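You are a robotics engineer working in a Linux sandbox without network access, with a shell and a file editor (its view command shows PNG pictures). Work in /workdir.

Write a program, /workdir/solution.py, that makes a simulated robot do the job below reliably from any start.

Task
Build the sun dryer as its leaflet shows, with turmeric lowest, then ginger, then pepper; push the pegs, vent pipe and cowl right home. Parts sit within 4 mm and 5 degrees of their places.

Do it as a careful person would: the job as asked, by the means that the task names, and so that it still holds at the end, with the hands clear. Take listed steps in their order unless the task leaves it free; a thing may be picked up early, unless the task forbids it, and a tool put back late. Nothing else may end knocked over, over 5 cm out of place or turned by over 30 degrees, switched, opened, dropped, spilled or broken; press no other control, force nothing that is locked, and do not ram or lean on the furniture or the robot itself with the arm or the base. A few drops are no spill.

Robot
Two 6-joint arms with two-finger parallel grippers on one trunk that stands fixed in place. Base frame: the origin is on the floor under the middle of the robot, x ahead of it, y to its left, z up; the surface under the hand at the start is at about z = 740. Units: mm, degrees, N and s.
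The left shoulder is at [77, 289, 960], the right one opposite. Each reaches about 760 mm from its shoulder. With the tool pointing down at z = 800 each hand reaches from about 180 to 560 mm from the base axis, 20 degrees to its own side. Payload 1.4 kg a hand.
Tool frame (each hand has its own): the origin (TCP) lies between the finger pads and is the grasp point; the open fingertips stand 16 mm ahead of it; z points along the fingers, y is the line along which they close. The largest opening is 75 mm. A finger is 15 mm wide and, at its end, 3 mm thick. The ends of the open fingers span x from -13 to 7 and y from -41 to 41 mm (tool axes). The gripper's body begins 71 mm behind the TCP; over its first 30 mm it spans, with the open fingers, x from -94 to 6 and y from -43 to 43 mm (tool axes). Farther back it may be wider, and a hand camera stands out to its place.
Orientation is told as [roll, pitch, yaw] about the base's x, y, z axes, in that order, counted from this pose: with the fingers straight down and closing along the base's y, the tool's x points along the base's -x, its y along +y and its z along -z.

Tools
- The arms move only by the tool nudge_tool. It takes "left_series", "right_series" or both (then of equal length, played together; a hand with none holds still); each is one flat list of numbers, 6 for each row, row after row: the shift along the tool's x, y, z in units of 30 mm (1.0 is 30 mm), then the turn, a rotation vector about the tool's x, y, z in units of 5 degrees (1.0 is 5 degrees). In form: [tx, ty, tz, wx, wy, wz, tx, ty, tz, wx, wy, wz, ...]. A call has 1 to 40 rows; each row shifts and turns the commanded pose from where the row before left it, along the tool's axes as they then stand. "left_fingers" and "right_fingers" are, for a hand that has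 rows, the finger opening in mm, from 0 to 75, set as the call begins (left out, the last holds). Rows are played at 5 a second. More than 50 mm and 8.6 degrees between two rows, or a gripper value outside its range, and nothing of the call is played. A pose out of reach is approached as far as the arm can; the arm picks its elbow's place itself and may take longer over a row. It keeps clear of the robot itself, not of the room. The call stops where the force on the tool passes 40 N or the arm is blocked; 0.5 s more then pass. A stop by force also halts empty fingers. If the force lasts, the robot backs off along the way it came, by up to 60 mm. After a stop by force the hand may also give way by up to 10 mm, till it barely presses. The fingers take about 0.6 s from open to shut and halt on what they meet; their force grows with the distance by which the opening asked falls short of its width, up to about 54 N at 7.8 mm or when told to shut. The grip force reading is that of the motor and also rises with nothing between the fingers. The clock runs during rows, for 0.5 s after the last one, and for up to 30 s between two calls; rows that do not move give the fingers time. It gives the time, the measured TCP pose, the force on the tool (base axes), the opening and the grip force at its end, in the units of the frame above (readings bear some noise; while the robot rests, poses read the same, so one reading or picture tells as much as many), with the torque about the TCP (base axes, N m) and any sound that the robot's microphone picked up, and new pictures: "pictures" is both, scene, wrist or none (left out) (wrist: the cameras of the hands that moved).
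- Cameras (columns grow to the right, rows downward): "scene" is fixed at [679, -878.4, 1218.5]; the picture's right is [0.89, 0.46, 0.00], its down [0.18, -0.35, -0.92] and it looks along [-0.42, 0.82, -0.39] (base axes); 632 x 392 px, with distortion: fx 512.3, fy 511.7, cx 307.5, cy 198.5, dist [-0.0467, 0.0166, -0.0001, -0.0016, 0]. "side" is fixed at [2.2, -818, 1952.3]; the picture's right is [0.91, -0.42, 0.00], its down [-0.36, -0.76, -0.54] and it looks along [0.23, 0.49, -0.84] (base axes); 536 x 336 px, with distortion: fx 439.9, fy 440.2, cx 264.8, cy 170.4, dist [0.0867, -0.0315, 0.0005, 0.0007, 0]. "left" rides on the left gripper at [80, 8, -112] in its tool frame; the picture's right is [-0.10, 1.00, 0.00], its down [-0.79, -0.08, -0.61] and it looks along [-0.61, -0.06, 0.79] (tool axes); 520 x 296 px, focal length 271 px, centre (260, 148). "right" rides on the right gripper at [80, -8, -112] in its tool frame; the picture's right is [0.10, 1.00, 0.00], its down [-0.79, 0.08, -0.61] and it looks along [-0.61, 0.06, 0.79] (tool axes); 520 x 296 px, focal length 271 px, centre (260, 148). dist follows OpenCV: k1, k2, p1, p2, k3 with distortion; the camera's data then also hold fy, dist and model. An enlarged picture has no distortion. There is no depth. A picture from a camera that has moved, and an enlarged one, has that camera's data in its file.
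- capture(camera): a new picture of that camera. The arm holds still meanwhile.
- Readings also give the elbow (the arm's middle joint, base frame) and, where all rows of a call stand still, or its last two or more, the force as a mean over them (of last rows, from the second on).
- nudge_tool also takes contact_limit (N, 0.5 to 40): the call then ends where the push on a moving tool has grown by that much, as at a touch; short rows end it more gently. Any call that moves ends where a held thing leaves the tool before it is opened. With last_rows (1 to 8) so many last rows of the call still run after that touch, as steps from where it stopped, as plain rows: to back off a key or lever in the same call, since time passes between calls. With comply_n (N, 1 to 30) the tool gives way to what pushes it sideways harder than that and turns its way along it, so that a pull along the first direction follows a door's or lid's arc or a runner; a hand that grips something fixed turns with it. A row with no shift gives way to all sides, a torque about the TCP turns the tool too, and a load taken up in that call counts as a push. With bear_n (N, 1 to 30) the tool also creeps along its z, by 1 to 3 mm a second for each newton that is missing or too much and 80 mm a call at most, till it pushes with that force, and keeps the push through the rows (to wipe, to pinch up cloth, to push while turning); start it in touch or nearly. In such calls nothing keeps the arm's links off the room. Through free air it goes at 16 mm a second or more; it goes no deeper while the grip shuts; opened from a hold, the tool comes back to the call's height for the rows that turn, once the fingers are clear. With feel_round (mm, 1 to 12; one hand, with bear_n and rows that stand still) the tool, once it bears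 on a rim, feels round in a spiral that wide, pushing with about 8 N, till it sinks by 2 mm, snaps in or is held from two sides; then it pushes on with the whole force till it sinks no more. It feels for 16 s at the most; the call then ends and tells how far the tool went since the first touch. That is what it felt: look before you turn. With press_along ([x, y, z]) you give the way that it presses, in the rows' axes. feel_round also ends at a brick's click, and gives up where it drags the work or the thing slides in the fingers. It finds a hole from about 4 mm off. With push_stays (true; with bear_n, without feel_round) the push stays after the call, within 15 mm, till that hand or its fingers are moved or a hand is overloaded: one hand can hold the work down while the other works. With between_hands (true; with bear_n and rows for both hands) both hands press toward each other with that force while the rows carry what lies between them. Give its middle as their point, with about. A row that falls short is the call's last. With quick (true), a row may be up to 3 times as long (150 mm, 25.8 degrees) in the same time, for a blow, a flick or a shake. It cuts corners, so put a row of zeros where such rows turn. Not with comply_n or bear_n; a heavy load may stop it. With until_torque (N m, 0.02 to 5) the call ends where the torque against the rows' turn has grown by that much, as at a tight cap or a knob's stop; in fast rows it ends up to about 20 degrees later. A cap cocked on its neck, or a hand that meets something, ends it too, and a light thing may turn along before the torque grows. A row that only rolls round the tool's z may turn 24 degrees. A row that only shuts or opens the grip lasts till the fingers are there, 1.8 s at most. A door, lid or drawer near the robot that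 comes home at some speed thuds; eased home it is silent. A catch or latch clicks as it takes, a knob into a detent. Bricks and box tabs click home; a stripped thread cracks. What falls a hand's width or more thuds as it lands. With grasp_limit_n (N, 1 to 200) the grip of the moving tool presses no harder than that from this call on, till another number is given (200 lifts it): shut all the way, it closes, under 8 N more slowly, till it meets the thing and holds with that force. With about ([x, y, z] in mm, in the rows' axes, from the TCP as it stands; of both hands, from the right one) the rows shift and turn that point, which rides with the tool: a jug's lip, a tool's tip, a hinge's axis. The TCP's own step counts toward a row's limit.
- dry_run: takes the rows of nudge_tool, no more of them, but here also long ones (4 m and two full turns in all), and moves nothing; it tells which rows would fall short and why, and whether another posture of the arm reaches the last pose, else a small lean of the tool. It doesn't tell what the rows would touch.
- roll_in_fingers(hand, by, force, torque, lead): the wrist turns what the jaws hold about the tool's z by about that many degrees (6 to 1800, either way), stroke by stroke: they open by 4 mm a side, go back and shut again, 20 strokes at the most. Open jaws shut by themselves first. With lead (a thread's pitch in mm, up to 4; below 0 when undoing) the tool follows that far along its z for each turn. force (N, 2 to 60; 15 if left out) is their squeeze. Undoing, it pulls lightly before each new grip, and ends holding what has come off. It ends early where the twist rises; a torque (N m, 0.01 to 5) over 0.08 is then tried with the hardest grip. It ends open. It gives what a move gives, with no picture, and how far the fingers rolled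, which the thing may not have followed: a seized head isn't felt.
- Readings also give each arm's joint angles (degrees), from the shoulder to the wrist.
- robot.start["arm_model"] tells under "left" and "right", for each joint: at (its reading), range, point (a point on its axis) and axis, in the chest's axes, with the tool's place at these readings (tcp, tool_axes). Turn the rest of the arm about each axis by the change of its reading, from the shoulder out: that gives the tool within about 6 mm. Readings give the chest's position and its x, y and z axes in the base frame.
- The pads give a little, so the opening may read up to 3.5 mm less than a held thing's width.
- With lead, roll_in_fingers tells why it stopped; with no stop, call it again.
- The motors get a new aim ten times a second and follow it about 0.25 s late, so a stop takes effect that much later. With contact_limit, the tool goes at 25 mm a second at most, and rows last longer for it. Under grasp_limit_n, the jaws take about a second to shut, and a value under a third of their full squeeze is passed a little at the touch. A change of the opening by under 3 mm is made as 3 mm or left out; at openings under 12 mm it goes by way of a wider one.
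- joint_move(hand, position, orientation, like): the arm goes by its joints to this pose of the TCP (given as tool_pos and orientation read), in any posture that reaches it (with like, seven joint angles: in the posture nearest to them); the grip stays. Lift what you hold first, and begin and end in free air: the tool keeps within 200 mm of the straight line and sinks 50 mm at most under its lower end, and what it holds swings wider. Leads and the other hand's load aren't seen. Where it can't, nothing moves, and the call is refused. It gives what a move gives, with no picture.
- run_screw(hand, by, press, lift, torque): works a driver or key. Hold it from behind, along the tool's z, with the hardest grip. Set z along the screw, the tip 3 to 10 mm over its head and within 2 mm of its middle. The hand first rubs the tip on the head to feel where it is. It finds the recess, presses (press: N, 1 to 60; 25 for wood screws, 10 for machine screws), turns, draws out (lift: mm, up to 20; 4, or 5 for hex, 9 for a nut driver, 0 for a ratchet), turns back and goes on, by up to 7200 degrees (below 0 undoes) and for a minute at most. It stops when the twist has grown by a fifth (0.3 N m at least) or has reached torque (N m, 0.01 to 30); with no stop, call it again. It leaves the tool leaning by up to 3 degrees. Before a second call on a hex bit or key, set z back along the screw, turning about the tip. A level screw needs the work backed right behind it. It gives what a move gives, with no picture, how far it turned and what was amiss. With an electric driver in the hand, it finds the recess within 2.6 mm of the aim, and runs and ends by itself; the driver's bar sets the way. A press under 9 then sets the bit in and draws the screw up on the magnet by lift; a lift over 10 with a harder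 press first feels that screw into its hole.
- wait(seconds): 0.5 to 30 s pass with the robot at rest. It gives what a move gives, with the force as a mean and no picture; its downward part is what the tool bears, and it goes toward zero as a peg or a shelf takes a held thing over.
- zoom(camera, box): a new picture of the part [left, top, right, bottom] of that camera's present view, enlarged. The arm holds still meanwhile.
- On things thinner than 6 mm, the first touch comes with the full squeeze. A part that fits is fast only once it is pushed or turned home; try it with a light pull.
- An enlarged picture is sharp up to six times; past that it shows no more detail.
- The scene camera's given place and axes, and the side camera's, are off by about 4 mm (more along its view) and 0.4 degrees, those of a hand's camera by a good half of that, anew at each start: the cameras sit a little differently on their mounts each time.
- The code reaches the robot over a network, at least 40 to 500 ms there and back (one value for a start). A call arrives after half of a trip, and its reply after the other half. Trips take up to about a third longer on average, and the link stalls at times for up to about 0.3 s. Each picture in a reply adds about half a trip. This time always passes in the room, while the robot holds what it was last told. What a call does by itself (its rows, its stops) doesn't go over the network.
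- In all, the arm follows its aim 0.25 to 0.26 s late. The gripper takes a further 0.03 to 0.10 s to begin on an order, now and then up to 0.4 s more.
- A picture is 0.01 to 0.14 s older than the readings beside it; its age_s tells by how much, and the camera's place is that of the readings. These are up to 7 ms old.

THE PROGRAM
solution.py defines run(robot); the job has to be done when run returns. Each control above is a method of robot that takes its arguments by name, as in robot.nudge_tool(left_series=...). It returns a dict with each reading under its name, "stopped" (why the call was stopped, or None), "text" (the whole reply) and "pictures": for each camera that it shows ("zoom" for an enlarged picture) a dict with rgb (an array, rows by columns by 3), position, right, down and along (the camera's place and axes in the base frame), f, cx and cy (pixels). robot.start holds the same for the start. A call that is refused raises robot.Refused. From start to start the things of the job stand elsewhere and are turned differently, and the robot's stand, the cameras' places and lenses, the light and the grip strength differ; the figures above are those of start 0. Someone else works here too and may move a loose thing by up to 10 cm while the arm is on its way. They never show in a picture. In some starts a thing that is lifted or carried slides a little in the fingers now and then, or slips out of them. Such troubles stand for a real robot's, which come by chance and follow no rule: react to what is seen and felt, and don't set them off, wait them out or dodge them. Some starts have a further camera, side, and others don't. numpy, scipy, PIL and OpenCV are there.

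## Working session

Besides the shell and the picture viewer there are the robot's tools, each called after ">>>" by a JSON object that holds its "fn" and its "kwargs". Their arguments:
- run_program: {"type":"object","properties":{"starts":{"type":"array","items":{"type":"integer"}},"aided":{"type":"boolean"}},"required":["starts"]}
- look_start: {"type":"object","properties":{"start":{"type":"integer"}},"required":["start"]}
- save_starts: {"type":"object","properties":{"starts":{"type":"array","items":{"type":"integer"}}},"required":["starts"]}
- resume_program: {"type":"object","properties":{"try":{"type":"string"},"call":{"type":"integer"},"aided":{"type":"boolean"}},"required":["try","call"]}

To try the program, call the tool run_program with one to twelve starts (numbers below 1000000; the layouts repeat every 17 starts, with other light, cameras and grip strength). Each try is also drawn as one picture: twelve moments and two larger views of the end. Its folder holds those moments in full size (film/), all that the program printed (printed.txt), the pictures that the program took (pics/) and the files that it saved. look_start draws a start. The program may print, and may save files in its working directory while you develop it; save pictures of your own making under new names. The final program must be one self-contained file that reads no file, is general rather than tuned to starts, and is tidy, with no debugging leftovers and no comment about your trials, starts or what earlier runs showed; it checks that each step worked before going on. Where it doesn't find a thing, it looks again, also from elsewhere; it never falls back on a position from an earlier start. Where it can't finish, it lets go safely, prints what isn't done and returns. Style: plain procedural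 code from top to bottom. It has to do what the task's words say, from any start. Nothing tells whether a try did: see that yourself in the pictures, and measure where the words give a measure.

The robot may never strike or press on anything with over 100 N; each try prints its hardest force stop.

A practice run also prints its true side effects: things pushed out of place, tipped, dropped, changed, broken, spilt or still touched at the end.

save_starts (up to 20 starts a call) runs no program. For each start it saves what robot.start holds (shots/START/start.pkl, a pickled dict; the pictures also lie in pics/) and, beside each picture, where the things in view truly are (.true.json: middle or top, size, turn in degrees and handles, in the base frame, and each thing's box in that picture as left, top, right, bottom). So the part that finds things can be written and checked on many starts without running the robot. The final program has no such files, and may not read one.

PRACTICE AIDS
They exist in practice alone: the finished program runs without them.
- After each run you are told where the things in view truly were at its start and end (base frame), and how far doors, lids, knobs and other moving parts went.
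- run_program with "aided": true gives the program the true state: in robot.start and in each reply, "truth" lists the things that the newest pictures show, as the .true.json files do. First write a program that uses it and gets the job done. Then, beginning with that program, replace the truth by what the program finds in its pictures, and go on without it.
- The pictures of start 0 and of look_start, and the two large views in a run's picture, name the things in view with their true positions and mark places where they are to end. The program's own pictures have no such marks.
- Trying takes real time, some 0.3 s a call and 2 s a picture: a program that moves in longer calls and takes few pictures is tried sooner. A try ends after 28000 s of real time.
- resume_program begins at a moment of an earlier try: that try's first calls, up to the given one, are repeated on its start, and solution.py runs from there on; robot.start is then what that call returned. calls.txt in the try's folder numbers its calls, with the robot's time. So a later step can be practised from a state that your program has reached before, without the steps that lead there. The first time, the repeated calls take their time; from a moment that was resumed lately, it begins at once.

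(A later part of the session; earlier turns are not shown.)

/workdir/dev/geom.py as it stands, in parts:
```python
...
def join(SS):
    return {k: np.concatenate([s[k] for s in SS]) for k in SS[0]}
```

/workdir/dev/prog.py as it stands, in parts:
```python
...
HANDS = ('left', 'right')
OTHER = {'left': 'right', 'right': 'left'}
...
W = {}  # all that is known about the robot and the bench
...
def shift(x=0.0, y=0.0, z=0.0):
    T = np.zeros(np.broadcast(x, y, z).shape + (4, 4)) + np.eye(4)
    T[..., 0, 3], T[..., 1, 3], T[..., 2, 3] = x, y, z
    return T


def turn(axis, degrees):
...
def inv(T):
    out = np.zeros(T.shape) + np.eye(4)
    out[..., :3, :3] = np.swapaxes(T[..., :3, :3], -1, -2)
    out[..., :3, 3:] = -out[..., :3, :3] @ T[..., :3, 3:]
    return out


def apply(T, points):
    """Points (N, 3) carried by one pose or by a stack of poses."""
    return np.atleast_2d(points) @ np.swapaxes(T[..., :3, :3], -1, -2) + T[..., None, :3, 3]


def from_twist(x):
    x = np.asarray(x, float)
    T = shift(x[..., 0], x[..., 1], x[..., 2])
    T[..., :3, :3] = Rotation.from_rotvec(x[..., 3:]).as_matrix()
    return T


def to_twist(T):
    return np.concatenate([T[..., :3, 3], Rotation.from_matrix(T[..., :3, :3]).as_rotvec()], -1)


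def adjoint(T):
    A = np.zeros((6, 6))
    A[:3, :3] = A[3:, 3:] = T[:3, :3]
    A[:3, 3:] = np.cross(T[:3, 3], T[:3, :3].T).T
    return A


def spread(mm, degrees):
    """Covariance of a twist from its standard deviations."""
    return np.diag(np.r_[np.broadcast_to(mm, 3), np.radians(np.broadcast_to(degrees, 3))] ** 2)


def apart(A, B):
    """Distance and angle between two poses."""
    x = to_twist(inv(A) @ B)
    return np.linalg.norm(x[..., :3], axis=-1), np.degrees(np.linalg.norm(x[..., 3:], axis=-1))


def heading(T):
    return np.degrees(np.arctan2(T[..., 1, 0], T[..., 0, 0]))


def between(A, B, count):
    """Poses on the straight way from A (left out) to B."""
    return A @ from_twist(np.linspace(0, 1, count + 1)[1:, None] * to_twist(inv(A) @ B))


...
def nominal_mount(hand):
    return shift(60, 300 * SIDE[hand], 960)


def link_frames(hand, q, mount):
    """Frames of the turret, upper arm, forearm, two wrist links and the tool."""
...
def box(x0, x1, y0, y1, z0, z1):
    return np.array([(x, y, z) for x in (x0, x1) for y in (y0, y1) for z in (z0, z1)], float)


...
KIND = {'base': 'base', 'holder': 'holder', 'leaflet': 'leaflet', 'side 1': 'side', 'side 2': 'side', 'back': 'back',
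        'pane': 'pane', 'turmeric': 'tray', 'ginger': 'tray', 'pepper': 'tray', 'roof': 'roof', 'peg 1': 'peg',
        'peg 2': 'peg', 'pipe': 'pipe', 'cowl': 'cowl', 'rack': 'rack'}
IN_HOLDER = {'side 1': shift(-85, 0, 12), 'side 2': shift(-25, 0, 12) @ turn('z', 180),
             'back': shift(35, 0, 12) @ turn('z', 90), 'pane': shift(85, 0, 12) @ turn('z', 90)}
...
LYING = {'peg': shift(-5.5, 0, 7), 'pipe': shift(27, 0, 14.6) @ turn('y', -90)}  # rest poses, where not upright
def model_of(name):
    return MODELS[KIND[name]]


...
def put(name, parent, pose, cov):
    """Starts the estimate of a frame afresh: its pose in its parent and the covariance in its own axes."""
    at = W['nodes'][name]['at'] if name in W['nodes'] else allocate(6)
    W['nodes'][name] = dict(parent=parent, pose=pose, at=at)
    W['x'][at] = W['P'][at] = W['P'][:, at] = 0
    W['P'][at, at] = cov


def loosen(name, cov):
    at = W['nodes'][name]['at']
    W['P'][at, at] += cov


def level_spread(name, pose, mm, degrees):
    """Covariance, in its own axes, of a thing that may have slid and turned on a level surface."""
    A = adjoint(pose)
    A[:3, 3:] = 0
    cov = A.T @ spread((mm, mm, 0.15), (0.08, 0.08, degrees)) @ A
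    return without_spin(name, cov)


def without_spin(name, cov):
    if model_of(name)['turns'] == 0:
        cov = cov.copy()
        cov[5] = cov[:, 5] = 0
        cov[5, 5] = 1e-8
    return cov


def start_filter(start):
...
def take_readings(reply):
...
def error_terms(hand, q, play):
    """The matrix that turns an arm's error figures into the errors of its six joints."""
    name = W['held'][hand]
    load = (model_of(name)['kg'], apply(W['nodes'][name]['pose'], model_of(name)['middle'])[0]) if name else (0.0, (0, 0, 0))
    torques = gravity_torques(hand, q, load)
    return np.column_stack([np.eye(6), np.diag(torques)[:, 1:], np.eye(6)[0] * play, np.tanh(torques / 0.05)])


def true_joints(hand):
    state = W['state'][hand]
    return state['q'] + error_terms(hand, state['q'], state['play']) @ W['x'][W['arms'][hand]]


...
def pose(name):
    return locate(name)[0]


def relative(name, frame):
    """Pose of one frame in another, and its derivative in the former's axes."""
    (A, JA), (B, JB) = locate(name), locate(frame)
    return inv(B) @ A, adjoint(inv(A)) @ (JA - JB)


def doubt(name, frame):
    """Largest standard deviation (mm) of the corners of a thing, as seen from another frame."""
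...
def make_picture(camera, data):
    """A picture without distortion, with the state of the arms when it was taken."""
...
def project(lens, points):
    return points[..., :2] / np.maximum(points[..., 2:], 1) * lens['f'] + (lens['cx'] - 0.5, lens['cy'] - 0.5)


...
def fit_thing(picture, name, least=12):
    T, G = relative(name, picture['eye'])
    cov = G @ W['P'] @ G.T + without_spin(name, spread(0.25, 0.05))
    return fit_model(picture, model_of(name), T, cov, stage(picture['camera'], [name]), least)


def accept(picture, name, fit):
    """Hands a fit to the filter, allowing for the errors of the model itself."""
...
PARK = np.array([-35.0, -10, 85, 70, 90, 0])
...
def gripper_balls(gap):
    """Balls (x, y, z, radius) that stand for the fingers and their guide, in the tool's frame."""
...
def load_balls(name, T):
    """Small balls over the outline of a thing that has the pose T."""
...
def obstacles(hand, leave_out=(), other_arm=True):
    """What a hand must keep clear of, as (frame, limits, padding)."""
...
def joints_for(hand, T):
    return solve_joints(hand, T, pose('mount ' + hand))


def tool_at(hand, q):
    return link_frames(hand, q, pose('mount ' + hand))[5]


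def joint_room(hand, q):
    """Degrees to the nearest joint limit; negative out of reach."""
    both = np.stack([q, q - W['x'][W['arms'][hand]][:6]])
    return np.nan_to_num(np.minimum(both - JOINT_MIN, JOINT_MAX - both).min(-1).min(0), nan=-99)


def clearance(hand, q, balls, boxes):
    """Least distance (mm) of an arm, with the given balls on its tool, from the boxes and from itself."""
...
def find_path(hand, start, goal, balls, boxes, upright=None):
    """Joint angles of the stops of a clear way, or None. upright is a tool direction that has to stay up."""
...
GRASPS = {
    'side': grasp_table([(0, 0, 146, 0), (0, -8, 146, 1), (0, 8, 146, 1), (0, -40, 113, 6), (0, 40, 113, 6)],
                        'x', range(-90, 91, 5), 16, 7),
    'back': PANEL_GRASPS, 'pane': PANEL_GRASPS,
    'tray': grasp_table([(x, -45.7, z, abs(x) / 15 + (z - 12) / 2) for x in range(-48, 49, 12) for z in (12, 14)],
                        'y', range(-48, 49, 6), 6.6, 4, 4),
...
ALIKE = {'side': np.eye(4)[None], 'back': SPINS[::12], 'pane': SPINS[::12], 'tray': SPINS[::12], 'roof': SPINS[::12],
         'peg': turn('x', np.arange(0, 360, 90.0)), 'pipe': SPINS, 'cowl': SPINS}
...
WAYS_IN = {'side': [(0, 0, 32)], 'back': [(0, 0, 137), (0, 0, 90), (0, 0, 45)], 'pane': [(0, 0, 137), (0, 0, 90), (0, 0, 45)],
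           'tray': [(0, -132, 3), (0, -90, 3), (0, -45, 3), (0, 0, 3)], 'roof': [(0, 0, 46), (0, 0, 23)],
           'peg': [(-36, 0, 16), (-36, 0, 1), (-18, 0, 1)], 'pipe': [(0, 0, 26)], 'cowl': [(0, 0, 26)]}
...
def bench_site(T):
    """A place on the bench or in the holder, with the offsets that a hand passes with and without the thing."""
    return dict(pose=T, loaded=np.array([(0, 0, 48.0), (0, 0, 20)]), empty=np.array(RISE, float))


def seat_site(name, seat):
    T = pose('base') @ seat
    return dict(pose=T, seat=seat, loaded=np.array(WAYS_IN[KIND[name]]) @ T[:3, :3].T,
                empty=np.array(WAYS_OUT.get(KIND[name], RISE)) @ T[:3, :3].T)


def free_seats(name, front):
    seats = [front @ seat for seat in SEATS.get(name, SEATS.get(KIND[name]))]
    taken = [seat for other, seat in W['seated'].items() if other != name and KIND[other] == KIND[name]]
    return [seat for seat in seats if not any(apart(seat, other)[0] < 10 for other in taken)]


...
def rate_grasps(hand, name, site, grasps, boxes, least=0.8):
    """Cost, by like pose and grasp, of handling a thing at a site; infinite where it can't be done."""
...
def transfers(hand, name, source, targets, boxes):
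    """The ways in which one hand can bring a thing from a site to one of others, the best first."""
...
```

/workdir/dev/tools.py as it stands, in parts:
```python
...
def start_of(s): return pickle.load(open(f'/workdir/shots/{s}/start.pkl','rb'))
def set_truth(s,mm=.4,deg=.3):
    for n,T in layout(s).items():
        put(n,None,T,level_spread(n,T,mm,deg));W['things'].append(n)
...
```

```bash
cd /workdir && cat > src/70_motion.py <<'E'
# ---------------------------------------------------------------- moving

ROW_UNITS = np.r_[30.0, 30, 30, np.radians([5, 5, 5])]


class Setback(Exception):
    """A step did not work; its text says how."""


def control(name, **arguments):
    reply = getattr(W['robot'], name)(**arguments)
    take_readings(reply)
    return reply


def reading_poses(hand, q):
    """The poses that an arm reads when its joints truly pass through q."""
    errors, play, last = W['x'][W['arms'][hand]], W['state'][hand]['play'], true_joints(hand)
    readings = []
    for row in q:
        if abs(row[0] - last[0]) > 0.04:
            play, last = -np.sign(row[0] - last[0]), row
        readings.append(row - error_terms(hand, row - errors[:6], play) @ errors)
    return link_frames(hand, np.array(readings), nominal_mount(hand))[5]


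def nudge(hand, steps, gap=None, **options):
    """Plays steps (poses, each in the tool's axes after the one before) and keeps track of the arm's aim."""
    rows = to_twist(np.asarray(steps)) / ROW_UNITS
    if gap is not None:
        options[hand + '_fingers'] = float(gap)
    reply = control('nudge_tool', **{hand + '_series': rows.ravel().tolist()}, **options)
    for step in steps:
        W['aim'][hand] = W['aim'][hand] @ step
    if reply['stopped']:
        W['aim'][hand] = W['state'][hand]['read']
    return reply


def follow(hand, q, gap=None, **options):
    """Goes through true joint angles, one a row. Tells whether the arm got through without a stop."""
    poses = np.concatenate([W['state'][hand]['read'][None], reading_poses(hand, q)])
    steps = inv(poses[:-1]) @ poses[1:]
    for first in range(0, len(steps), 40):
        if nudge(hand, steps[first:first + 40], gap, **options)['stopped']:
            return False
    return True


def eased(count):
    return (1 - np.cos(np.linspace(0, np.pi, count + 1)[1:, None])) / 2


def travel(hand, path, gap=None):
    for goal in path[1:]:
        start = true_joints(hand)
        tool = tool_at(hand, np.linspace(start, goal, 21))
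        mm, degrees = apart(tool[:-1], tool[1:])
        count = int(20 * max(mm.max() / 22, degrees.max() / 4.6)) + 3
        if not follow(hand, start + (goal - start) * eased(count), gap):
            raise Setback('the arm was stopped on its way')


def glide(hand, T, pace=8.0, gap=None, **options):
    """Takes the tool straight to a pose, by pace mm a row. Tells whether it got through without a stop."""
    slack = from_twist(W['x'][W['nodes'][hand]['at']])
    mm, degrees = apart(pose(hand), T)
    q = joints_for(hand, between(pose(hand), T, int(max(mm / pace, 2 * degrees / pace)) + 1) @ inv(slack))
    if joint_room(hand, q).min() < -3:
        raise Setback('a pose is out of reach')
    return follow(hand, q, gap, **options)


def settle(hand, T, pace=8.0, within_mm=0.5):
    """Goes to a pose in free air and corrects what the soft joints leave."""
    for _ in range(4):
        mm, degrees = apart(pose(hand), T)
        if mm + 2 * degrees < within_mm:
            break
        if not glide(hand, T, pace):
            raise Setback('the arm was stopped on its way')


def set_fingers(hand, gap, **options):
    nudge(hand, [np.eye(4)] * 3, gap, **options)
E
cat > src/45_looking.py <<'E'
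# ---------------------------------------------------------------- looking

GOOD_MATCH = 0.62


def outline(name):
    corners = model_of(name)['corners']
    return apply(pose(name), box(*np.column_stack([corners.min(0), corners.max(0)]).ravel()))


def snapshot(camera, points=None):
    """A new picture; with points in the world, enlarged to the part that shows them. None if they are out of view."""
    lens = W['cameras'][camera]
    size = np.array(lens['size'], float)
    if points is not None:
        uv = project(lens, apply(inv(pose('eye ' + camera)), points))
        low, high = np.clip(uv.min(0) - 6, 0, size), np.clip(uv.max(0) + 6, 0, size)
        if (high - low).min() < 10:
            return None
        part = size * max(((high - low) / size).max(), 1 / 6)
        if part[0] < 0.85 * size[0]:
            corner = np.clip((low + high - part) / 2, 0, size - part)
            reply = control('zoom', camera=camera, box=np.round(np.r_[corner, corner + part]).astype(int).tolist())
            return make_picture(camera, reply['pictures']['zoom'])
    return make_picture(camera, control('capture', camera=camera)['pictures'][camera])


def study(picture, names):
    """Fits things to a picture, the best known first. Gives the match of each that should show."""
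    matches = {}
    for name in sorted(names, key=lambda name: doubt(name, picture['eye'])) if picture else ():
        fit = fit_thing(picture, name)
        if fit:
            matches[name] = fit['match']
            note_fit(picture, name, fit)  # DEV
            if fit['match'] > GOOD_MATCH:
                accept(picture, name, fit)
    return matches
E
cat > build.py <<'E'
import glob,sys
def source(dev=True):
    s='\n\n'.join(open(f).read().rstrip('\n')+'\n' for f in sorted(glob.glob('/workdir/src/*.py')))
    if not dev: return ''.join(l for l in s.splitlines(True) if not l.rstrip().endswith('# DEV'))
    return s+'\n\n'+open('/workdir/dev/hooks.py').read()
if __name__=='__main__':
    s=source();open('/workdir/dev/prog.py','w').write(s)
    if len(sys.argv)>1:
        open('/workdir/solution.py','w').write(source(False) if sys.argv[1]=='final' else s+'\n\n'+open(sys.argv[1]).read())
E
cat > dev/hooks.py <<'E'
# ---- dev hooks
import os as _os,pickle as _pk,time as _tm,json as _js,glob as _gl
np.set_printoptions(precision=2,suppress=True,linewidth=170)
DEV=dict(log=None,calls=0,truth=[],t=0,pics=0,t0=_tm.time())
_NAME={'slate dryer base':'base','dryer side':'side','black back panel':'back','turmeric tray':'turmeric','ginger tray':'ginger','pepper tray':'pepper','framed front pane':'pane','glazed dryer roof':'roof','roof peg':'peg','black vent pipe':'pipe','vent cowl':'cowl','panel holder':'holder','sun dryer leaflet':'leaflet'}
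def log(*a):
    s=' '.join(f'{x:.2f}' if isinstance(x,float) else str(x) for x in a)
    if DEV['log']: DEV['log'].write(s+'\n');DEV['log'].flush()
    elif DEV.get('echo'): print(s)
def tw(T): return np.round(to_twist(T)*[1,1,1,57.3,57.3,57.3],2)
def note_fit(picture,name,fit):
    d=apart(relative(name,picture['eye'])[0],fit['pose'])
    log(f"      fit {picture['camera']} f{picture['f']:.0f} {name} m{fit['match']:.2f} n{fit['worth']:.0f} w{fit['width']:.1f} d{d[0]:.1f}mm {d[1]:.1f}deg")
class Proxy:
    def __init__(s,r): s.r=r;s.start=r.start;s.Refused=r.Refused;DEV['truth']=r.start.get('truth',[])
    def __getattr__(s,k):
        f=getattr(s.r,k)
        def g(**a):
            r=f(**a);DEV['calls']+=1;DEV['t']=r.get('time_s',DEV['t']);DEV['reply']=r
            if r.get('truth'): DEV['truth']=r['truth']
            h=[h for h in HANDS if h+'_series' in a]
            o=f"  [{DEV['calls']}] {DEV['t']:.0f}s {k}"
            if h:
                h=h[0];rows=np.reshape(a[h+'_series'],(-1,6))
                o+=f" {h} n{len(rows)} {np.linalg.norm(rows[:,:3],axis=1).sum()*30:.1f}mm pos{r[h+'_tool_pos']} F{r.get(h+'_mean force',r[h+'_ft_force'])} gap{r[h+'_finger_gap']} g{r[h+'_finger_force']}"
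            o+=' '+' '.join(f'{x}={y}' for x,y in a.items() if not x.endswith('_series'))
            if r.get('stopped'): o+=' STOPPED '+str(r['stopped'])
            extra=[l for l in r['text'].splitlines() if not l.startswith(('time_s','left_','right_','chest','left joints','right joints'))]
            if extra and k not in('zoom','capture'): o+=' || '+' '.join(extra)[:400]
            log(o);return r
        return g
def dev_start(robot):
    DEV['log']=open('log.txt','w');DEV['s']=int(_os.getcwd().split('start')[-1].split('_')[0]);return Proxy(robot)
def checkpoint(tag):
    d={k:v for k,v in W.items() if k not in('robot','layers','pictures')}
    _pk.dump((d,DEV['calls']),open(f"ck_{DEV['calls']:04d}_{tag.replace(' ','')}.pkl",'wb'));log('== checkpoint',tag,'call',DEV['calls'],f"cpu {_tm.process_time():.0f} wall {_tm.time()-DEV['t0']:.0f}")
def restore(path):
    d,DEV['calls']=_pk.load(open(path,'rb'));W.update(d)
def _tpose(t):
    n=_NAME[t['name']];c=t['centre'];T=shift(c[0],c[1],t['foot_top_z'][0])@turn('z',t['yaw'])
    if n=='side': return T@shift(-5)
    if n=='leaflet': return T@turn('z',90)@shift(-96.5)
    return T@LYING.get(n,np.eye(4))
def dev_layout(s):
    th={}
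    for f in sorted(_gl.glob(f'/workdir/shots/{s%17}/pics/*.true.json')):
        for t in _js.load(open(f))['things']:
            if t['name'] in _NAME: th[(t['name'],tuple(t['centre']))]=t
    out={}
    for t in sorted(th.values(),key=lambda t:-t['centre'][1]):
        n=_NAME[t['name']]
        if n in('side','peg'): n+=' 2' if n+' 1' in out else ' 1'
        out[n]=_tpose(t)
    if 'holder' not in out: out['holder']=out['side 1']@inv(IN_HOLDER['side 1'])
    return out
def log_truth(name):
    """true middle of a thing against the estimate, in the dryer's axes"""
    c=apply(pose(name),model_of(name)['middle'])[0]
    L=[t for t in DEV['truth'] if _NAME.get(t['name'])==name.split()[0]]
    if not L: return
    t=min(L,key=lambda t:np.linalg.norm(t['centre']-c));B=pose('base')
    log('    truth',name,'in base',apply(inv(B),t['centre'])[0],'est',apply(inv(B),c)[0],'yaw',t['yaw'],'est',round(heading(pose(name)),1),'tilt',t.get('tilt'),t['foot_top_z'],t['size'])
E
python3 build.py && python3 -c "
import sys;sys.path.insert(0,'dev')
from tools import *
import json
print(json.load(open('shots/0/pics/000_scene.true.json'))['things'][:3])"
```

```text
[{'name': 'slate dryer base', 'centre': [401.0, -89.0, 760.0], 'size': [240.0, 170.0, 40.0], 'yaw': -98.0, 'tilt': 0, 'foot_top_z': [740.0, 780.0], 'box': [291, 210, 433, 285]}, {'name': 'dryer side', 'centre': [540.0, -285.0, 832.0], 'size': [26.0, 140.0, 160.0], 'yaw': -101.0, 'tilt': 0, 'foot_top_z': [752.0, 912.0], 'box': [367, 229, 468, 354]}, {'name': 'dryer side', 'centre': [530.0, -334.0, 832.0], 'size': [26.0, 140.0, 160.0], 'yaw': 79.0, 'tilt': 0, 'foot_top_z': [752.0, 912.0], 'box': [344, 246, 448, 379]}]
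```

```bash
cd /workdir && cat > src/80_skills.py <<'E'
# ---------------------------------------------------------------- handling

SIDES = ('side 1', 'side 2')
ANCHORS = {'side': ('base',), 'pipe': ('roof',), 'cowl': ('pipe',)}  # what takes a part, where not the sides


def path_to(hand, goal, gap):
    name, upright = W['held'][hand], None
    balls = gripper_balls(max(gap, W['state'][hand]['gap']))
    if name:
        T = relative(name, hand)[0]
        balls = np.vstack([balls, load_balls(name, T)])
        upright = T[:3, 2] if KIND[name] == 'tray' else None
    return find_path(hand, true_joints(hand), goal, balls, obstacles(hand, [name]), upright)


def go(hand, goal, gap=None):
    """Takes an arm to true joint angles by a clear way."""
    path = path_to(hand, goal, gap or 0)
    if path is None:
        raise Setback('no clear way was found')
    travel(hand, path, gap)


def park(hand):
    if np.abs(true_joints(hand) - PARK).max() > 10:
        go(hand, PARK)


def opening_for(name):
    return GRASPS[KIND[name]]['width'] + 2 * GRASPS[KIND[name]]['play']


def in_tool_spread(name, T, mm, degrees):
    """Covariance, in a held thing's axes, from standard deviations in the tool's; T is its pose in the tool."""
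    A = adjoint(inv(T))
    return without_spin(name, A @ spread(mm, degrees) @ A.T)


def still_held(hand):
    name = W['held'][hand]
    return abs(W['state'][hand]['gap'] - GRASPS[KIND[name]]['width'] + 1.2) < 3.2


def take(hand, name, grasp, site):
    """Looks at a thing from close by, grips it and lifts it."""
    opening, T = opening_for(name), pose(name) @ grasp
    views = np.array([shift(z=up) @ T @ shift(z=-back) for back, up in ((65, 0), (45, 25), (25, 45), (0, 60), (0, 42))])
    q = joints_for(hand, views)
    go(hand, q[np.minimum(clearance(hand, q, gripper_balls(opening), obstacles(hand)), 10).argmax()], opening)
    matches = study(snapshot(hand), W['things'])
    matches.update(study(snapshot(hand, outline(name)), [name]))
    log_truth(name)  # DEV
    if matches.get(name, 0) < GOOD_MATCH:
        raise Setback('it was not where it had been seen')
    go(hand, joints_for(hand, shift(z=18) @ pose(name) @ grasp))
    settle(hand, shift(z=18) @ pose(name) @ grasp, within_mm=1.2)
    settle(hand, pose(name) @ grasp, 5, 0.8)
    log('  before grip', tw(inv(pose(hand)) @ pose(name) @ grasp))  # DEV
    set_fingers(hand, 0)
    off = to_twist(relative(name, hand)[0] @ grasp) * (1, 0, 1, 0, 1, 0)
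    in_hand = from_twist(off) @ inv(grasp)
    put(name, hand, in_hand, in_tool_spread(name, in_hand, (0.8, 0.3, 0.8), 0.8))
    W['held'][hand] = name
    if not still_held(hand):
        raise Setback('the fingers missed it')
    glide(hand, shift(*site['loaded'][0]) @ pose(hand), 6)


def seat_pose(name, seat):
    """Where a part belongs, going by the parts that take it."""
    T = pose('base') @ seat
    anchors = ANCHORS.get(KIND[name], SIDES)
    if KIND[name] == 'peg':
        anchors = [min(SIDES, key=lambda side: apart(W['seated'][side], seat)[0])]
    T[:3, 3] = np.mean([(pose(other) @ inv(W['seated'].get(other, np.eye(4))) @ seat)[:3, 3] for other in anchors], 0)
    return T


def look_at_work(hand, name, seat):
    """Measures a held part and the dryer together."""
    names = [name, 'base'] + list(W['seated'])
    near = apply(pose('base') @ seat, box(*model_of(name)['boxes'][0, :6]))
    matches = []
    for camera in (hand, 'scene'):
        matches.append(study(snapshot(camera, np.vstack([outline(name), near])), names).get(name, 0))
    log('  doubt', doubt(name, 'base'), 'in hand', tw(inv(W['nodes'][name]['pose']) @ relative(name, hand)[0]))  # DEV
    return max(matches) > GOOD_MATCH


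def let_go(hand, name, seat):
    """Takes the push off a thing that stands, opens the fingers and leaves it to the filter as part of the dryer."""
    log('  lead', tw(inv(W['state'][hand]['read']) @ W['aim'][hand]))  # DEV
    nudge(hand, [inv(W['aim'][hand]) @ W['state'][hand]['read']])
    T = relative(name, 'base')[0]
    set_fingers(hand, opening_for(name))
    W['held'][hand] = None
    put(name, 'base', T, without_spin(name, spread(0.8, 0.5)))
    W['seated'][name] = seat


def put_in(hand, name, site):
    kind = KIND[name]
    cost = rate_grasps(hand, name, site, inv(relative(name, hand)[0])[None], obstacles(hand, [name]), -1.0)[:, 0]
    if np.isinf(cost.min()):
        raise Setback('its place is out of reach with this grip')
    like = ALIKE[kind][cost.argmin()]

    def goal(offset):
        return seat_pose(name, site['seat']) @ shift(*offset) @ like @ inv(relative(name, hand)[0])

    way = WAYS_IN[kind]
    go(hand, joints_for(hand, goal(way[0])))
    if not still_held(hand):
        raise Setback('it slipped out of the fingers')
    loosen(name, in_tool_spread(name, relative(name, hand)[0], (2, 0.2, 2), (0.7, 3, 0.7)))
    look_at_work(hand, name, site['seat'])
    settle(hand, goal(way[0]))
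    look_at_work(hand, name, site['seat'])
    log_truth(name)  # DEV
    settle(hand, goal(way[0]))
    checkpoint('hover ' + name)  # DEV
    for offset in way[1:] + [(0, 0, 0) if kind == 'peg' else (0, 0, -2)]:
        glide(hand, goal(offset), 4, contact_limit=15)
        log('  at', offset, tw(inv(seat_pose(name, site['seat']) @ like) @ pose(name)))  # DEV
    let_go(hand, name, site['seat'] @ like)
    start = pose(hand)
    for offset in site['empty']:
        glide(hand, shift(*offset) @ start)
    for camera in (hand, 'scene'):
        study(snapshot(camera, outline(name)), ['base'] + list(W['seated']))
    log('  result', name, tw(inv(site['seat'] @ like) @ relative(name, 'base')[0]))  # DEV
    log_truth(name)  # DEV
E
cat > dev/run1.py <<'E'
def dev_known(robot):
    W['robot']=robot=dev_start(robot);start_filter(robot.start);W['seated']={};W['aim']={h:W['state'][h]['read'] for h in HANDS}
    for n,T in dev_layout(DEV['s']).items():
        put(n,None,T,level_spread(n,T,1.5,1.0));W['things'].append(n)
    big=[n for n in W['things'] if KIND[n] not in('peg','leaflet')]
    study(make_picture('scene',robot.start['pictures']['scene']),big)
    for h in HANDS: park(h)
    for h in HANDS:
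        for q in ([15,10,85,70,90,0],[30,20,75,65,110,70],[20,15,80,70,70,-70],[35,5,105,55,90,20]):
            travel(h,[None,np.array(q,float)]);study(snapshot(h),big)
        park(h)
def run(robot):
    dev_known(robot)
    front=turn('z',{0:180,5:0,14:0,2:0}[DEV['s']%17])
    for name in ['side 1','side 2','back','turmeric','ginger','pepper','pane','roof','pipe','cowl']:
        checkpoint(name)
        source=bench_site(pose(name));targets=[seat_site(name,s) for s in free_seats(name,front)]
        plans=sorted([p for h in HANDS for p in transfers(h,name,source,targets,obstacles(h,[name],False))],key=lambda p:p['cost'])
        if not plans: log('no plan',name);continue
        p=plans[0];log('plan',name,p['hand'],p['cost'],tw(p['grasp']))
        park(OTHER[p['hand']])
        try:
            take(p['hand'],name,p['grasp'],source);put_in(p['hand'],name,p['target'])
        except Setback as e:
            log('SETBACK',e);print(name,e);return
    checkpoint('end')
E
python3 build.py dev/run1.py && python3 - <<'E'
import sys;sys.path.insert(0,'/workdir/dev')
from tools import *
start_filter(start_of(14));set_truth(14)
for h in HANDS:
  for q in ([15,10,85,70,90,0],[30,20,75,65,110,70],[20,15,80,70,70,-70],[35,5,105,55,90,20]):
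    q=np.array([q],float);print(tool_at(h,q)[0,:3,3],clearance(h,q,gripper_balls(75),obstacles(h,(),False)))
E
```

```text
[ 382.83  213.34 1018.29] [40.]
[ 440.01  101.09 1015.66] [40.]
[ 416.3   150.92 1017.18] [40.]
[310.29 106.42 955.39] [40.]
[ 382.83 -213.34 1018.29] [40.]
[ 440.01 -101.09 1015.66] [40.]
[ 416.3  -150.92 1017.18] [40.]
[ 310.29 -106.42  955.39] [40.]
```

>>> {"fn": "run_program", "kwargs": {"starts": [14,5], "aided": true}}

```text
start 14: the program ran to its end; ended at 243 s after 171 calls; force stops 0; side effects: none; picture: runs/011_start14/film.png
truly, at the start (base frame, mm): slate dryer base middle [430.0, 8.0, 760.0], turned -93.0 degrees; dryer side middle [487.0, -222.0, 832.0], turned -86.0 degrees; dryer side middle [491.0, -272.0, 832.0], turned 94.0 degrees; black back panel middle [495.0, -336.0, 814.0], turned 4.0 degrees; turmeric tray middle [286.0, 291.0, 749.0], turned -88.0 degrees; ginger tray middle [451.0, 243.0, 749.0], turned -94.0 degrees; pepper tray middle [345.0, 448.0, 749.0], turned -11.0 degrees; framed front pane middle [498.0, -386.0, 814.0], turned 4.0 degrees; glazed dryer roof middle [304.0, -255.0, 754.0], turned -95.0 degrees; roof peg middle [274.0, 53.0, 747.0], turned 73.0 degrees; roof peg middle [233.0, -51.0, 747.0], turned -144.0 degrees; black vent pipe middle [580.0, 81.0, 754.0], turned -124.0 degrees; vent cowl middle [568.0, 331.0, 754.0], turned 169.0 degrees; panel holder middle [493.0, -302.0, 756.0], turned -86.0 degrees; sun dryer leaflet middle [737.0, 163.0, 873.0], turned -86.0 degrees
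truly, at the end (base frame, mm): slate dryer base middle [430.0, 8.0, 760.0], turned -93.0 degrees; dryer side middle [434.0, 83.0, 840.0], turned -93.0 degrees; dryer side middle [426.0, -67.0, 840.0], turned 87.0 degrees; black back panel middle [488.0, 4.0, 822.0], turned 87.0 degrees; turmeric tray middle [430.0, 8.0, 799.0], turned 87.0 degrees; ginger tray middle [413.0, 293.0, 749.0], turned -104.0 degrees; pepper tray middle [345.0, 448.0, 749.0], turned -11.0 degrees; framed front pane middle [498.0, -386.0, 814.0], turned 4.0 degrees; glazed dryer roof middle [304.0, -255.0, 754.0], turned -95.0 degrees; roof peg middle [274.0, 53.0, 747.0], turned 73.0 degrees; roof peg middle [233.0, -51.0, 747.0], turned -144.0 degrees; black vent pipe middle [580.0, 81.0, 754.0], turned -124.0 degrees; vent cowl middle [568.0, 331.0, 754.0], turned 169.0 degrees; sun dryer leaflet middle [737.0, 163.0, 873.0], turned -86.0 degrees; red handwheel middle [310.0, 625.0, 748.0], turned -90.0 degrees; press spindle middle [495.0, 645.0, 785.0], turned -90.0 degrees
ginger the fingers missed it

start 5: the program ran to its end; ended at 373 s after 271 calls; force stops 0; side effects: none; picture: runs/011_start5/film.png
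truly, at the start (base frame, mm): slate dryer base middle [448.0, -73.0, 760.0], turned 178.0 degrees; dryer side middle [448.0, -252.0, 832.0], turned -88.0 degrees; dryer side middle [449.0, -302.0, 832.0], turned 92.0 degrees; black back panel middle [452.0, -367.0, 814.0], turned 2.0 degrees; turmeric tray middle [239.0, 173.0, 749.0], turned 54.0 degrees; ginger tray middle [409.0, 202.0, 749.0], turned -90.0 degrees; pepper tray middle [289.0, 365.0, 749.0], turned 175.0 degrees; framed front pane middle [453.0, -417.0, 814.0], turned 2.0 degrees; glazed dryer roof middle [273.0, -296.0, 754.0], turned -89.0 degrees; roof peg middle [257.0, 4.0, 747.0], turned 84.0 degrees; roof peg middle [274.0, -94.0, 747.0], turned -90.0 degrees; black vent pipe middle [539.0, 102.0, 754.0], turned -69.0 degrees; vent cowl middle [524.0, 238.0, 754.0], turned -167.0 degrees; panel holder middle [450.0, -332.0, 756.0], turned -88.0 degrees; sun dryer leaflet middle [705.0, 95.0, 873.0], turned -94.0 degrees
truly, at the end (base frame, mm): slate dryer base middle [448.0, -73.0, 760.0], turned 178.0 degrees; dryer side middle [371.0, -70.0, 840.0], turned -2.0 degrees; dryer side middle [527.0, -75.0, 841.0], turned 178.0 degrees; black back panel middle [457.0, -129.0, 904.0], turned -5.0 degrees; turmeric tray middle [450.0, -72.0, 800.0], turned 178.0 degrees; ginger tray middle [450.0, -72.0, 832.0], turned -2.0 degrees; pepper tray middle [449.0, -71.0, 864.0], turned 178.0 degrees; framed front pane middle [450.0, -15.0, 822.0], turned -2.0 degrees; glazed dryer roof middle [273.0, -296.0, 754.0], turned -89.0 degrees; roof peg middle [257.0, 4.0, 747.0], turned 84.0 degrees; roof peg middle [274.0, -94.0, 747.0], turned -90.0 degrees; black vent pipe middle [539.0,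 102.0, 754.0], turned -69.0 degrees; vent cowl middle [524.0, 238.0, 754.0], turned -167.0 degrees; sun dryer leaflet middle [705.0, 95.0, 873.0], turned -94.0 degrees; panel holder middle [450.0, -332.0, 756.0], turned -88.0 degrees; press spindle middle [445.0, 595.0, 785.0], turned -90.0 degrees
roof no clear way was found
```

```bash
cd /workdir && awk '/checkpoint side 1/{p=1} p' runs/011_start14/log.txt | cut -c1-230 | grep -v "fit .*\(leaflet\|holder\)" | head -150
```

```text
== checkpoint side 1 call 20 cpu 2 wall 46
plan side 1 right 7.18 [  -0.     -4.24  150.24 -100.85  100.85   41.77]
  [21] 62s nudge_tool right n19 359.0mm pos[437.8, -218.4, 947.3] F[-0.1, -0.5, 1.4] gap30.1 g0.0 right_fingers=30.0
  [22] 62s capture camera=right
      fit right f271 side 1 m0.93 n81 w1.1 d0.5mm 0.0deg
      fit right f271 side 2 m0.90 n128 w0.6 d0.4mm 0.1deg
      fit right f271 back m0.99 n140 w0.5 d0.8mm 0.1deg
      fit right f271 pane m0.96 n130 w0.5 d0.2mm 0.0deg
      fit right f271 pipe m0.92 n122 w0.6 d0.5mm 0.1deg
  [23] 62s zoom camera=right box=[153, 0, 374, 126]
      fit right f637 side 1 m0.89 n94 w1.1 d0.2mm 0.1deg
    truth side 1 in base [226.4   69.4   92.02] est [226.78  69.72  92.18] yaw -86.00 est -86.20 tilt 0 [752.0, 912.0] [26.0, 140.0, 160.0]
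  [24] 64s nudge_tool right n5 47.9mm pos[486.5, -217.2, 949.9] F[-4.4, -0.9, -1.0] gap30.1 g0.0 
  [25] 66s nudge_tool right n4 30.9mm pos[484.7, -217.6, 918.6] F[-0.3, 0.9, 1.1] gap30.1 g0.0 
  [26] 66s nudge_tool right n1 1.9mm pos[484.3, -215.8, 917.7] F[-0.7, -0.4, 0.0] gap30.1 g0.1 
  [27] 67s nudge_tool right n1 2.4mm pos[484.9, -217.7, 918.3] F[-0.8, -0.4, -1.1] gap30.1 g0.0 
  [28] 68s nudge_tool right n1 1.0mm pos[485.8, -217.5, 919.0] F[-1.0, -0.7, -0.9] gap30.1 g0.1 
  [29] 69s nudge_tool right n4 18.0mm pos[485.7, -216.6, 902.8] F[0.4, 1.0, 0.7] gap30.1 g0.0 
  [30] 70s nudge_tool right n1 1.8mm pos[484.9, -216.3, 900.9] F[2.3, 0.3, 1.0] gap30.1 g0.1 
  before grip [-0.29  0.25  0.09 -0.07  0.12  0.03]
  [31] 71s nudge_tool right n3 0.0mm pos[485.1, -216.2, 900.7] F[-2.17, -0.48, 0.03] gap15.7 g55.1 right_fingers=0.0
  [32] 74s nudge_tool right n9 48.0mm pos[481.5, -217.8, 944.0] F[0.0, 0.6, -3.5] gap15.7 g54.6 
  [33] 76s nudge_tool right n7 86.0mm pos[513.9, -139.0, 965.9] F[-4.8, -3.5, -3.5] gap15.7 g55.3 
  [34] 79s nudge_tool right n14 247.5mm pos[435.6, 88.7, 940.2] F[4.7, 6.1, -1.0] gap15.7 g54.6 
  [35] 79s zoom camera=right box=[122, 0, 422, 171]
      fit right f469 side 1 m0.79 n109 w9.9 d0.6mm 0.1deg
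  [36] 79s zoom camera=scene box=[267, 126, 444, 236]
      fit scene f1782 base m0.82 n223 w0.5 d0.4mm 0.0deg
      fit scene f1782 side 1 m0.79 n544 w2.0 d2.1mm 0.3deg
  doubt 0.59 in hand [-0.09 -0.42  0.63 -0.01  0.01  0.09]
  [37] 80s nudge_tool right n1 5.4mm pos[432.1, 89.3, 943.4] F[3.3, 5.5, -1.9] gap15.7 g55.5 
  [38] 81s nudge_tool right n1 1.0mm pos[431.6, 89.6, 943.5] F[2.7, 4.6, -2.0] gap15.7 g54.6 
  [39] 82s nudge_tool right n1 2.6mm pos[433.2, 88.1, 944.9] F[-0.2, -0.2, -3.5] gap15.7 g55.0 
  [40] 82s nudge_tool right n1 0.7mm pos[433.6, 87.9, 944.9] F[1.8, 4.1, -1.4] gap15.7 g55.0 
  [41] 82s zoom camera=right box=[116, 0, 418, 172]
      fit right f467 side 1 m0.75 n111 w1.6 d0.1mm 0.1deg
  [42] 82s zoom camera=scene box=[264, 124, 444, 236]
      fit scene f1749 base m0.94 n253 w0.5 d0.3mm 0.0deg
      fit scene f1749 side 1 m0.82 n541 w0.9 d1.4mm 0.1deg
  doubt 0.64 in hand [-0.11 -0.04  0.58  0.03  0.02  0.04]
    truth side 1 in base [-76.32   0.5  132.81] est [-75.01   1.09 133.04] yaw -93.00 est -93.30 tilt 0 [792.0, 953.0] [26.0, 140.0, 160.0]
  [43] 84s nudge_tool right n1 2.7mm pos[432.2, 89.6, 944.5] F[0.4, 1.8, -1.0] gap15.7 g55.2 
  [44] 84s nudge_tool right n1 1.0mm pos[432.1, 89.9, 946.0] F[1.7, 1.7, -1.1] gap15.7 g55.0 
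  [45] 85s nudge_tool right n1 2.4mm pos[430.4, 88.3, 940.3] F[3.0, 4.4, -0.8] gap15.7 g55.2 
  [46] 86s nudge_tool right n1 3.9mm pos[433.1, 89.6, 945.5] F[-1.4, -2.8, -3.2] gap15.7 g55.3 
== checkpoint hover side 1 call 46 cpu 3 wall 83
  [47] 88s nudge_tool right n9 35.8mm pos[431.0, 89.6, 911.5] F[2.0, 3.4, 3.3] gap15.7 g55.3 contact_limit=15
  at (0, 0, -2) [ 0.63 -0.87 -0.7   0.03 -0.08  0.13]
  lead [-3.45  1.22  1.1   0.02 -1.08  0.5 ]
  [48] 89s nudge_tool right n1 3.8mm pos[431.1, 89.3, 911.8] F[1.9, 2.3, -0.8] gap15.7 g55.2 
  [49] 90s nudge_tool right n3 0.0mm pos[431.1, 89.3, 911.9] F[-0.66, -1.53, -1.04] gap29.7 g0.1 right_fingers=30.0
  [50] 92s nudge_tool right n3 18.0mm pos[431.5, 89.1, 927.3] F[0.2, 1.1, -3.0] gap29.7 g0.1 
  [51] 93s nudge_tool right n4 26.6mm pos[431.1, 88.8, 953.7] F[-0.7, -0.6, -1.0] gap29.7 g0.0 
  [52] 93s zoom camera=right box=[171, 0, 378, 118]
      fit right f680 side 1 m0.83 n98 w7.3 d0.8mm 0.3deg
  [53] 93s zoom camera=scene box=[274, 140, 432, 238]
      fit scene f2002 base m0.83 n148 w0.6 d0.2mm 0.0deg
      fit scene f2002 side 1 m0.81 n528 w1.1 d0.9mm 0.3deg
  result side 1 [ 0.46 -0.52  0.21 -0.11 -0.05  0.08]
    truth side 1 in base [-75.23  -0.44  99.79] est [-74.64  -0.35 100.22] yaw -93.00 est -93.10 tilt 0 [760.0, 920.0] [26.0, 140.0, 160.0]
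== checkpoint side 2 call 53 cpu 3 wall 93
plan side 2 right 6.38 [  0.     3.44 150.91 107.29 107.29 -33.83]
  [54] 98s nudge_tool right n22 384.7mm pos[452.4, -280.3, 955.2] F[2.8, 0.5, 1.0] gap29.7 g0.1 right_fingers=30.0
  [55] 98s capture camera=right
      fit right f271 side 2 m0.99 n131 w0.8 d1.0mm 0.1deg
      fit right f271 back m0.99 n137 w0.5 d0.4mm 0.0deg
      fit right f271 pane m0.96 n185 w0.5 d0.5mm 0.0deg
      fit right f271 pipe m0.95 n59 w0.5 d0.8mm 0.1deg
  [56] 98s zoom camera=right box=[154, 0, 399, 139]
      fit right f576 side 2 m0.97 n97 w1.0 d0.1mm 0.1deg
    truth side 2 in base [276.04  76.33  92.08] est [276.57  76.02  92.21] yaw 94.00 est 93.80 tilt 0 [752.0, 912.0] [26.0, 140.0, 160.0]
  [57] 100s nudge_tool right n4 38.3mm pos[489.0, -276.2, 951.1] F[-2.1, -1.2, -1.0] gap29.7 g0.1 
  [58] 101s nudge_tool right n4 31.2mm pos[491.3, -275.3, 921.3] F[-0.5, 0.0, 0.5] gap29.7 g0.0 
  [59] 102s nudge_tool right n1 2.8mm pos[490.8, -277.5, 919.7] F[0.5, 0.9, 1.1] gap29.7 g0.1 
  [60] 104s nudge_tool right n4 18.1mm pos[490.0, -276.2, 902.2] F[0.5, -0.7, 1.4] gap29.7 g0.1 
  [61] 104s nudge_tool right n1 1.3mm pos[489.9, -277.1, 901.3] F[-0.2, -0.2, 2.4] gap29.7 g0.2 
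  [62] 105s nudge_tool right n1 0.7mm pos[490.3, -278.3, 901.2] F[2.3, 0.9, 0.2] gap29.7 g0.1 
  [63] 106s nudge_tool right n1 2.3mm pos[491.1, -275.5, 901.7] F[-4.3, -0.8, -1.3] gap29.7 g0.0 
  before grip [ 0.7  -0.53 -0.72  0.13  0.16  0.12]
  [64] 107s nudge_tool right n3 0.0mm pos[491.1, -275.8, 901.8] F[-0.66, 0.11, 0.02] gap15.7 g54.7 right_fingers=0.0
  [65] 109s nudge_tool right n8 48.0mm pos[487.6, -276.1, 945.7] F[0.6, 0.0, -4.1] gap15.7 g54.7 
  [66] 112s nudge_tool right n10 168.3mm pos[430.5, -119.2, 961.7] F[0.7, 0.8, -1.1] gap15.7 g55.1 
  [67] 114s nudge_tool right n5 52.7mm pos[424.6, -71.1, 943.9] F[-1.7, -1.2, -1.6] gap15.7 g55.0 
  [68] 114s zoom camera=right box=[129, 0, 457, 187]
      fit right f429 base m0.97 n25 w0.9 d1.6mm 0.1deg
      fit right f429 side 1 m0.85 n95 w0.9 d0.3mm 0.0deg
      fit right f429 side 2 m0.86 n93 w5.6 d1.1mm 0.3deg
  [69] 114s zoom camera=scene box=[235, 141, 446, 272]
      fit scene f1496 base m0.90 n398 w0.5 d0.2mm 0.1deg
      fit scene f1496 side 1 m0.90 n210 w0.5 d0.3mm 0.1deg
      fit scene f1496 side 2 m0.82 n185 w1.1 d0.6mm 0.2deg
  doubt 0.42 in hand [-0.22  0.62 -0.01  0.16  0.08 -0.06]
  [70] 114s nudge_tool right n1 1.3mm pos[425.6, -70.5, 942.2] F[0.7, 1.0, -1.2] gap15.7 g54.7 
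  [71] 115s nudge_tool right n1 0.9mm pos[424.8, -70.9, 941.4] F[2.3, 2.3, -1.8] gap15.7 g54.5 
  [72] 116s nudge_tool right n1 1.3mm pos[425.1, -72.0, 942.1] F[1.8, 2.1, -2.1] gap15.7 g54.9 
  [73] 117s nudge_tool right n1 0.8mm pos[426.2, -70.6, 943.7] F[-0.9, -1.7, -3.0] gap15.7 g55.1 
  [74] 117s zoom camera=right box=[130, 0, 457, 186]
      fit right f431 side 2 m0.85 n96 w1.2 d0.3mm 0.0deg
      fit right f431 side 1 m0.86 n88 w1.0 d1.1mm 0.1deg
      fit right f431 base m0.94 n14 w0.7 d0.2mm 0.0deg
  [75] 117s zoom camera=scene box=[237, 142, 446, 272]
      fit scene f1508 base m0.89 n398 w0.5 d0.3mm 0.0deg
      fit scene f1508 side 1 m0.88 n207 w0.4 d0.2mm 0.0deg
      fit scene f1508 side 2 m0.83 n183 w0.7 d0.3mm 0.0deg
  doubt 0.42 in hand [-0.22  0.68  0.05  0.19  0.09 -0.06]
    truth side 2 in base [ 73.86   0.89 132.91] est [ 74.59   1.25 132.82] yaw 87.00 est 86.70 tilt 0 [793.0, 953.0] [26.0, 140.0, 160.0]
  [76] 118s nudge_tool right n1 1.6mm pos[424.7, -70.4, 942.4] F[2.8, 1.5, -2.3] gap15.7 g54.5 
  [77] 119s nudge_tool right n1 0.5mm pos[424.6, -70.4, 942.3] F[2.2, 1.1, -1.3] gap15.7 g55.2 
  [78] 120s nudge_tool right n1 0.7mm pos[424.6, -70.2, 942.3] F[-0.2, -0.8, -2.4] gap15.7 g54.7 
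  [79] 120s nudge_tool right n1 0.6mm pos[425.1, -70.6, 942.8] F[0.0, 0.0, -2.9] gap15.7 g54.7 
== checkpoint hover side 2 call 79 cpu 4 wall 126
  [80] 123s nudge_tool right n9 33.9mm pos[424.7, -70.4, 911.4] F[0.1, -0.6, 0.3] gap15.7 g54.9 contact_limit=15
  at (0, 0, -2) [-0.34  0.44  0.45 -0.03  0.1  -0.01]
  lead [-3.16  2.22  0.58 -0.04 -0.8   0.15]
  [81] 124s nudge_tool right n1 3.9mm pos[425.0, -71.4, 910.7] F[-3.5, -0.9, -2.1] gap15.7 g55.1 
  [82] 125s nudge_tool right n3 0.0mm pos[425.9, -71.5, 911.7] F[-2.63, -1.87, -0.88] gap29.7 g0.1 right_fingers=30.0
  [83] 126s nudge_tool right n3 18.0mm pos[425.9, -70.9, 927.1] F[0.4, 0.1, -2.1] gap29.7 g0.0 
  [84] 127s nudge_tool right n4 26.6mm pos[426.1, -72.0, 954.8] F[-0.8, -0.7, -1.5] gap29.7 g0.0 
  [85] 127s zoom camera=right box=[178, 0, 408, 130]
      fit right f613 side 2 m0.97 n86 w6.4 d0.9mm 0.2deg
  [86] 127s zoom camera=scene box=[251, 161, 431, 272]
      fit scene f1768 base m0.82 n298 w0.6 d0.2mm 0.0deg
      fit scene f1768 side 1 m0.90 n218 w0.5 d0.3mm 0.0deg
      fit scene f1768 side 2 m0.84 n172 w1.2 d0.3mm 0.1deg
  result side 2 [-0.85  0.25  0.16  0.07  0.   -0.06]
    truth side 2 in base [74.94 -0.05 99.92] est [ 75.87  -0.14 100.16] yaw 87.00 est 86.70 tilt 0 [760.0, 920.0] [26.0, 140.0, 160.0]
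== checkpoint back call 86 cpu 4 wall 135
plan back right 10.36 [ -4.46   0.   120.01   0.   132.01  -0.  ]
  [87] 130s nudge_tool right n6 76.4mm pos[460.1, -140.7, 949.9] F[3.1, 1.9, 1.0] gap13.6 g0.0 right_fingers=14.0
  [88] 133s nudge_tool right n13 206.6mm pos[445.5, -340.2, 915.2] F[0.7, 1.0, -0.2] gap13.6 g0.1 right_fingers=14.0
  [89] 133s capture camera=right
      fit right f271 pane m0.81 n196 w0.9 d0.8mm 0.2deg
      fit right f271 back m0.93 n133 w0.7 d0.5mm 0.1deg
  [90] 133s zoom camera=right box=[168, 0, 374, 117]
      fit right f684 back m0.90 n329 w1.4 d0.7mm 0.1deg
    truth back in base [339.68  83.97  74.17] est [341.15  83.85  73.94] yaw 4.00 est 3.80 tilt 0 [752.0, 876.0] [156.0, 6.0, 124.0]
  [91] 135s nudge_tool right n5 54.8mm pos[491.9, -336.4, 888.8] F[-3.0, 0.4, 0.5] gap13.6 g0.1 
  [92] 135s nudge_tool right n1 1.6mm pos[494.7, -336.6, 890.5] F[-5.0, 0.4, 0.1] gap13.6 g0.1 
  [93] 136s nudge_tool right n1 1.7mm pos[494.9, -336.6, 890.4] F[-0.1, 0.3, 2.1] gap13.6 g0.0 
  [94] 137s nudge_tool right n1 2.3mm pos[493.2, -337.9, 888.6] F[1.1, -0.8, 0.9] gap13.6 g0.1 
  [95] 138s nudge_tool right n1 0.7mm pos[493.3, -337.6, 889.2] F[0.1, -0.1, -0.1] gap13.6 g0.0 
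  [96] 139s nudge_tool right n4 17.9mm pos[492.8, -337.4, 871.7] F[-0.1, 1.1, 1.2] gap13.6 g0.0 
  [97] 140s nudge_tool right n1 0.7mm pos[492.8, -337.6, 870.6] F[-1.9, 0.7, 0.1] gap13.6 g0.0 
  [98] 141s nudge_tool right n1 0.9mm pos[493.1, -337.4, 870.7] F[1.7, 0.1, 0.9] gap13.6 g0.1 
  [99] 141s nudge_tool right n1 0.7mm pos[493.3, -338.4, 870.9] F[1.0, 0.8, 0.1] gap13.6 g0.0 
  before grip [-0.37  0.45 -0.2  -0.01  0.09  0.14]
  [100] 143s nudge_tool right n3 0.0mm pos[493.4, -338.3, 870.8] F[1.82, 0.24, 0.75] gap5.2 g54.9 right_fingers=0.0
  [101] 145s nudge_tool right n8 48.0mm pos[492.7, -338.6, 917.4] F[-0.5, 0.6, -2.1] gap5.2 g55.4 
  [102] 149s nudge_tool right n16 286.1mm pos[525.1, -83.2, 1026.8] F[-4.9, -1.0, -3.3] gap5.2 g54.8 
  [103] 151s nudge_tool right n9 93.9mm pos[488.6, 1.1, 1019.5] F[0.9, -0.8, 0.2] gap5.2 g54.9 
```

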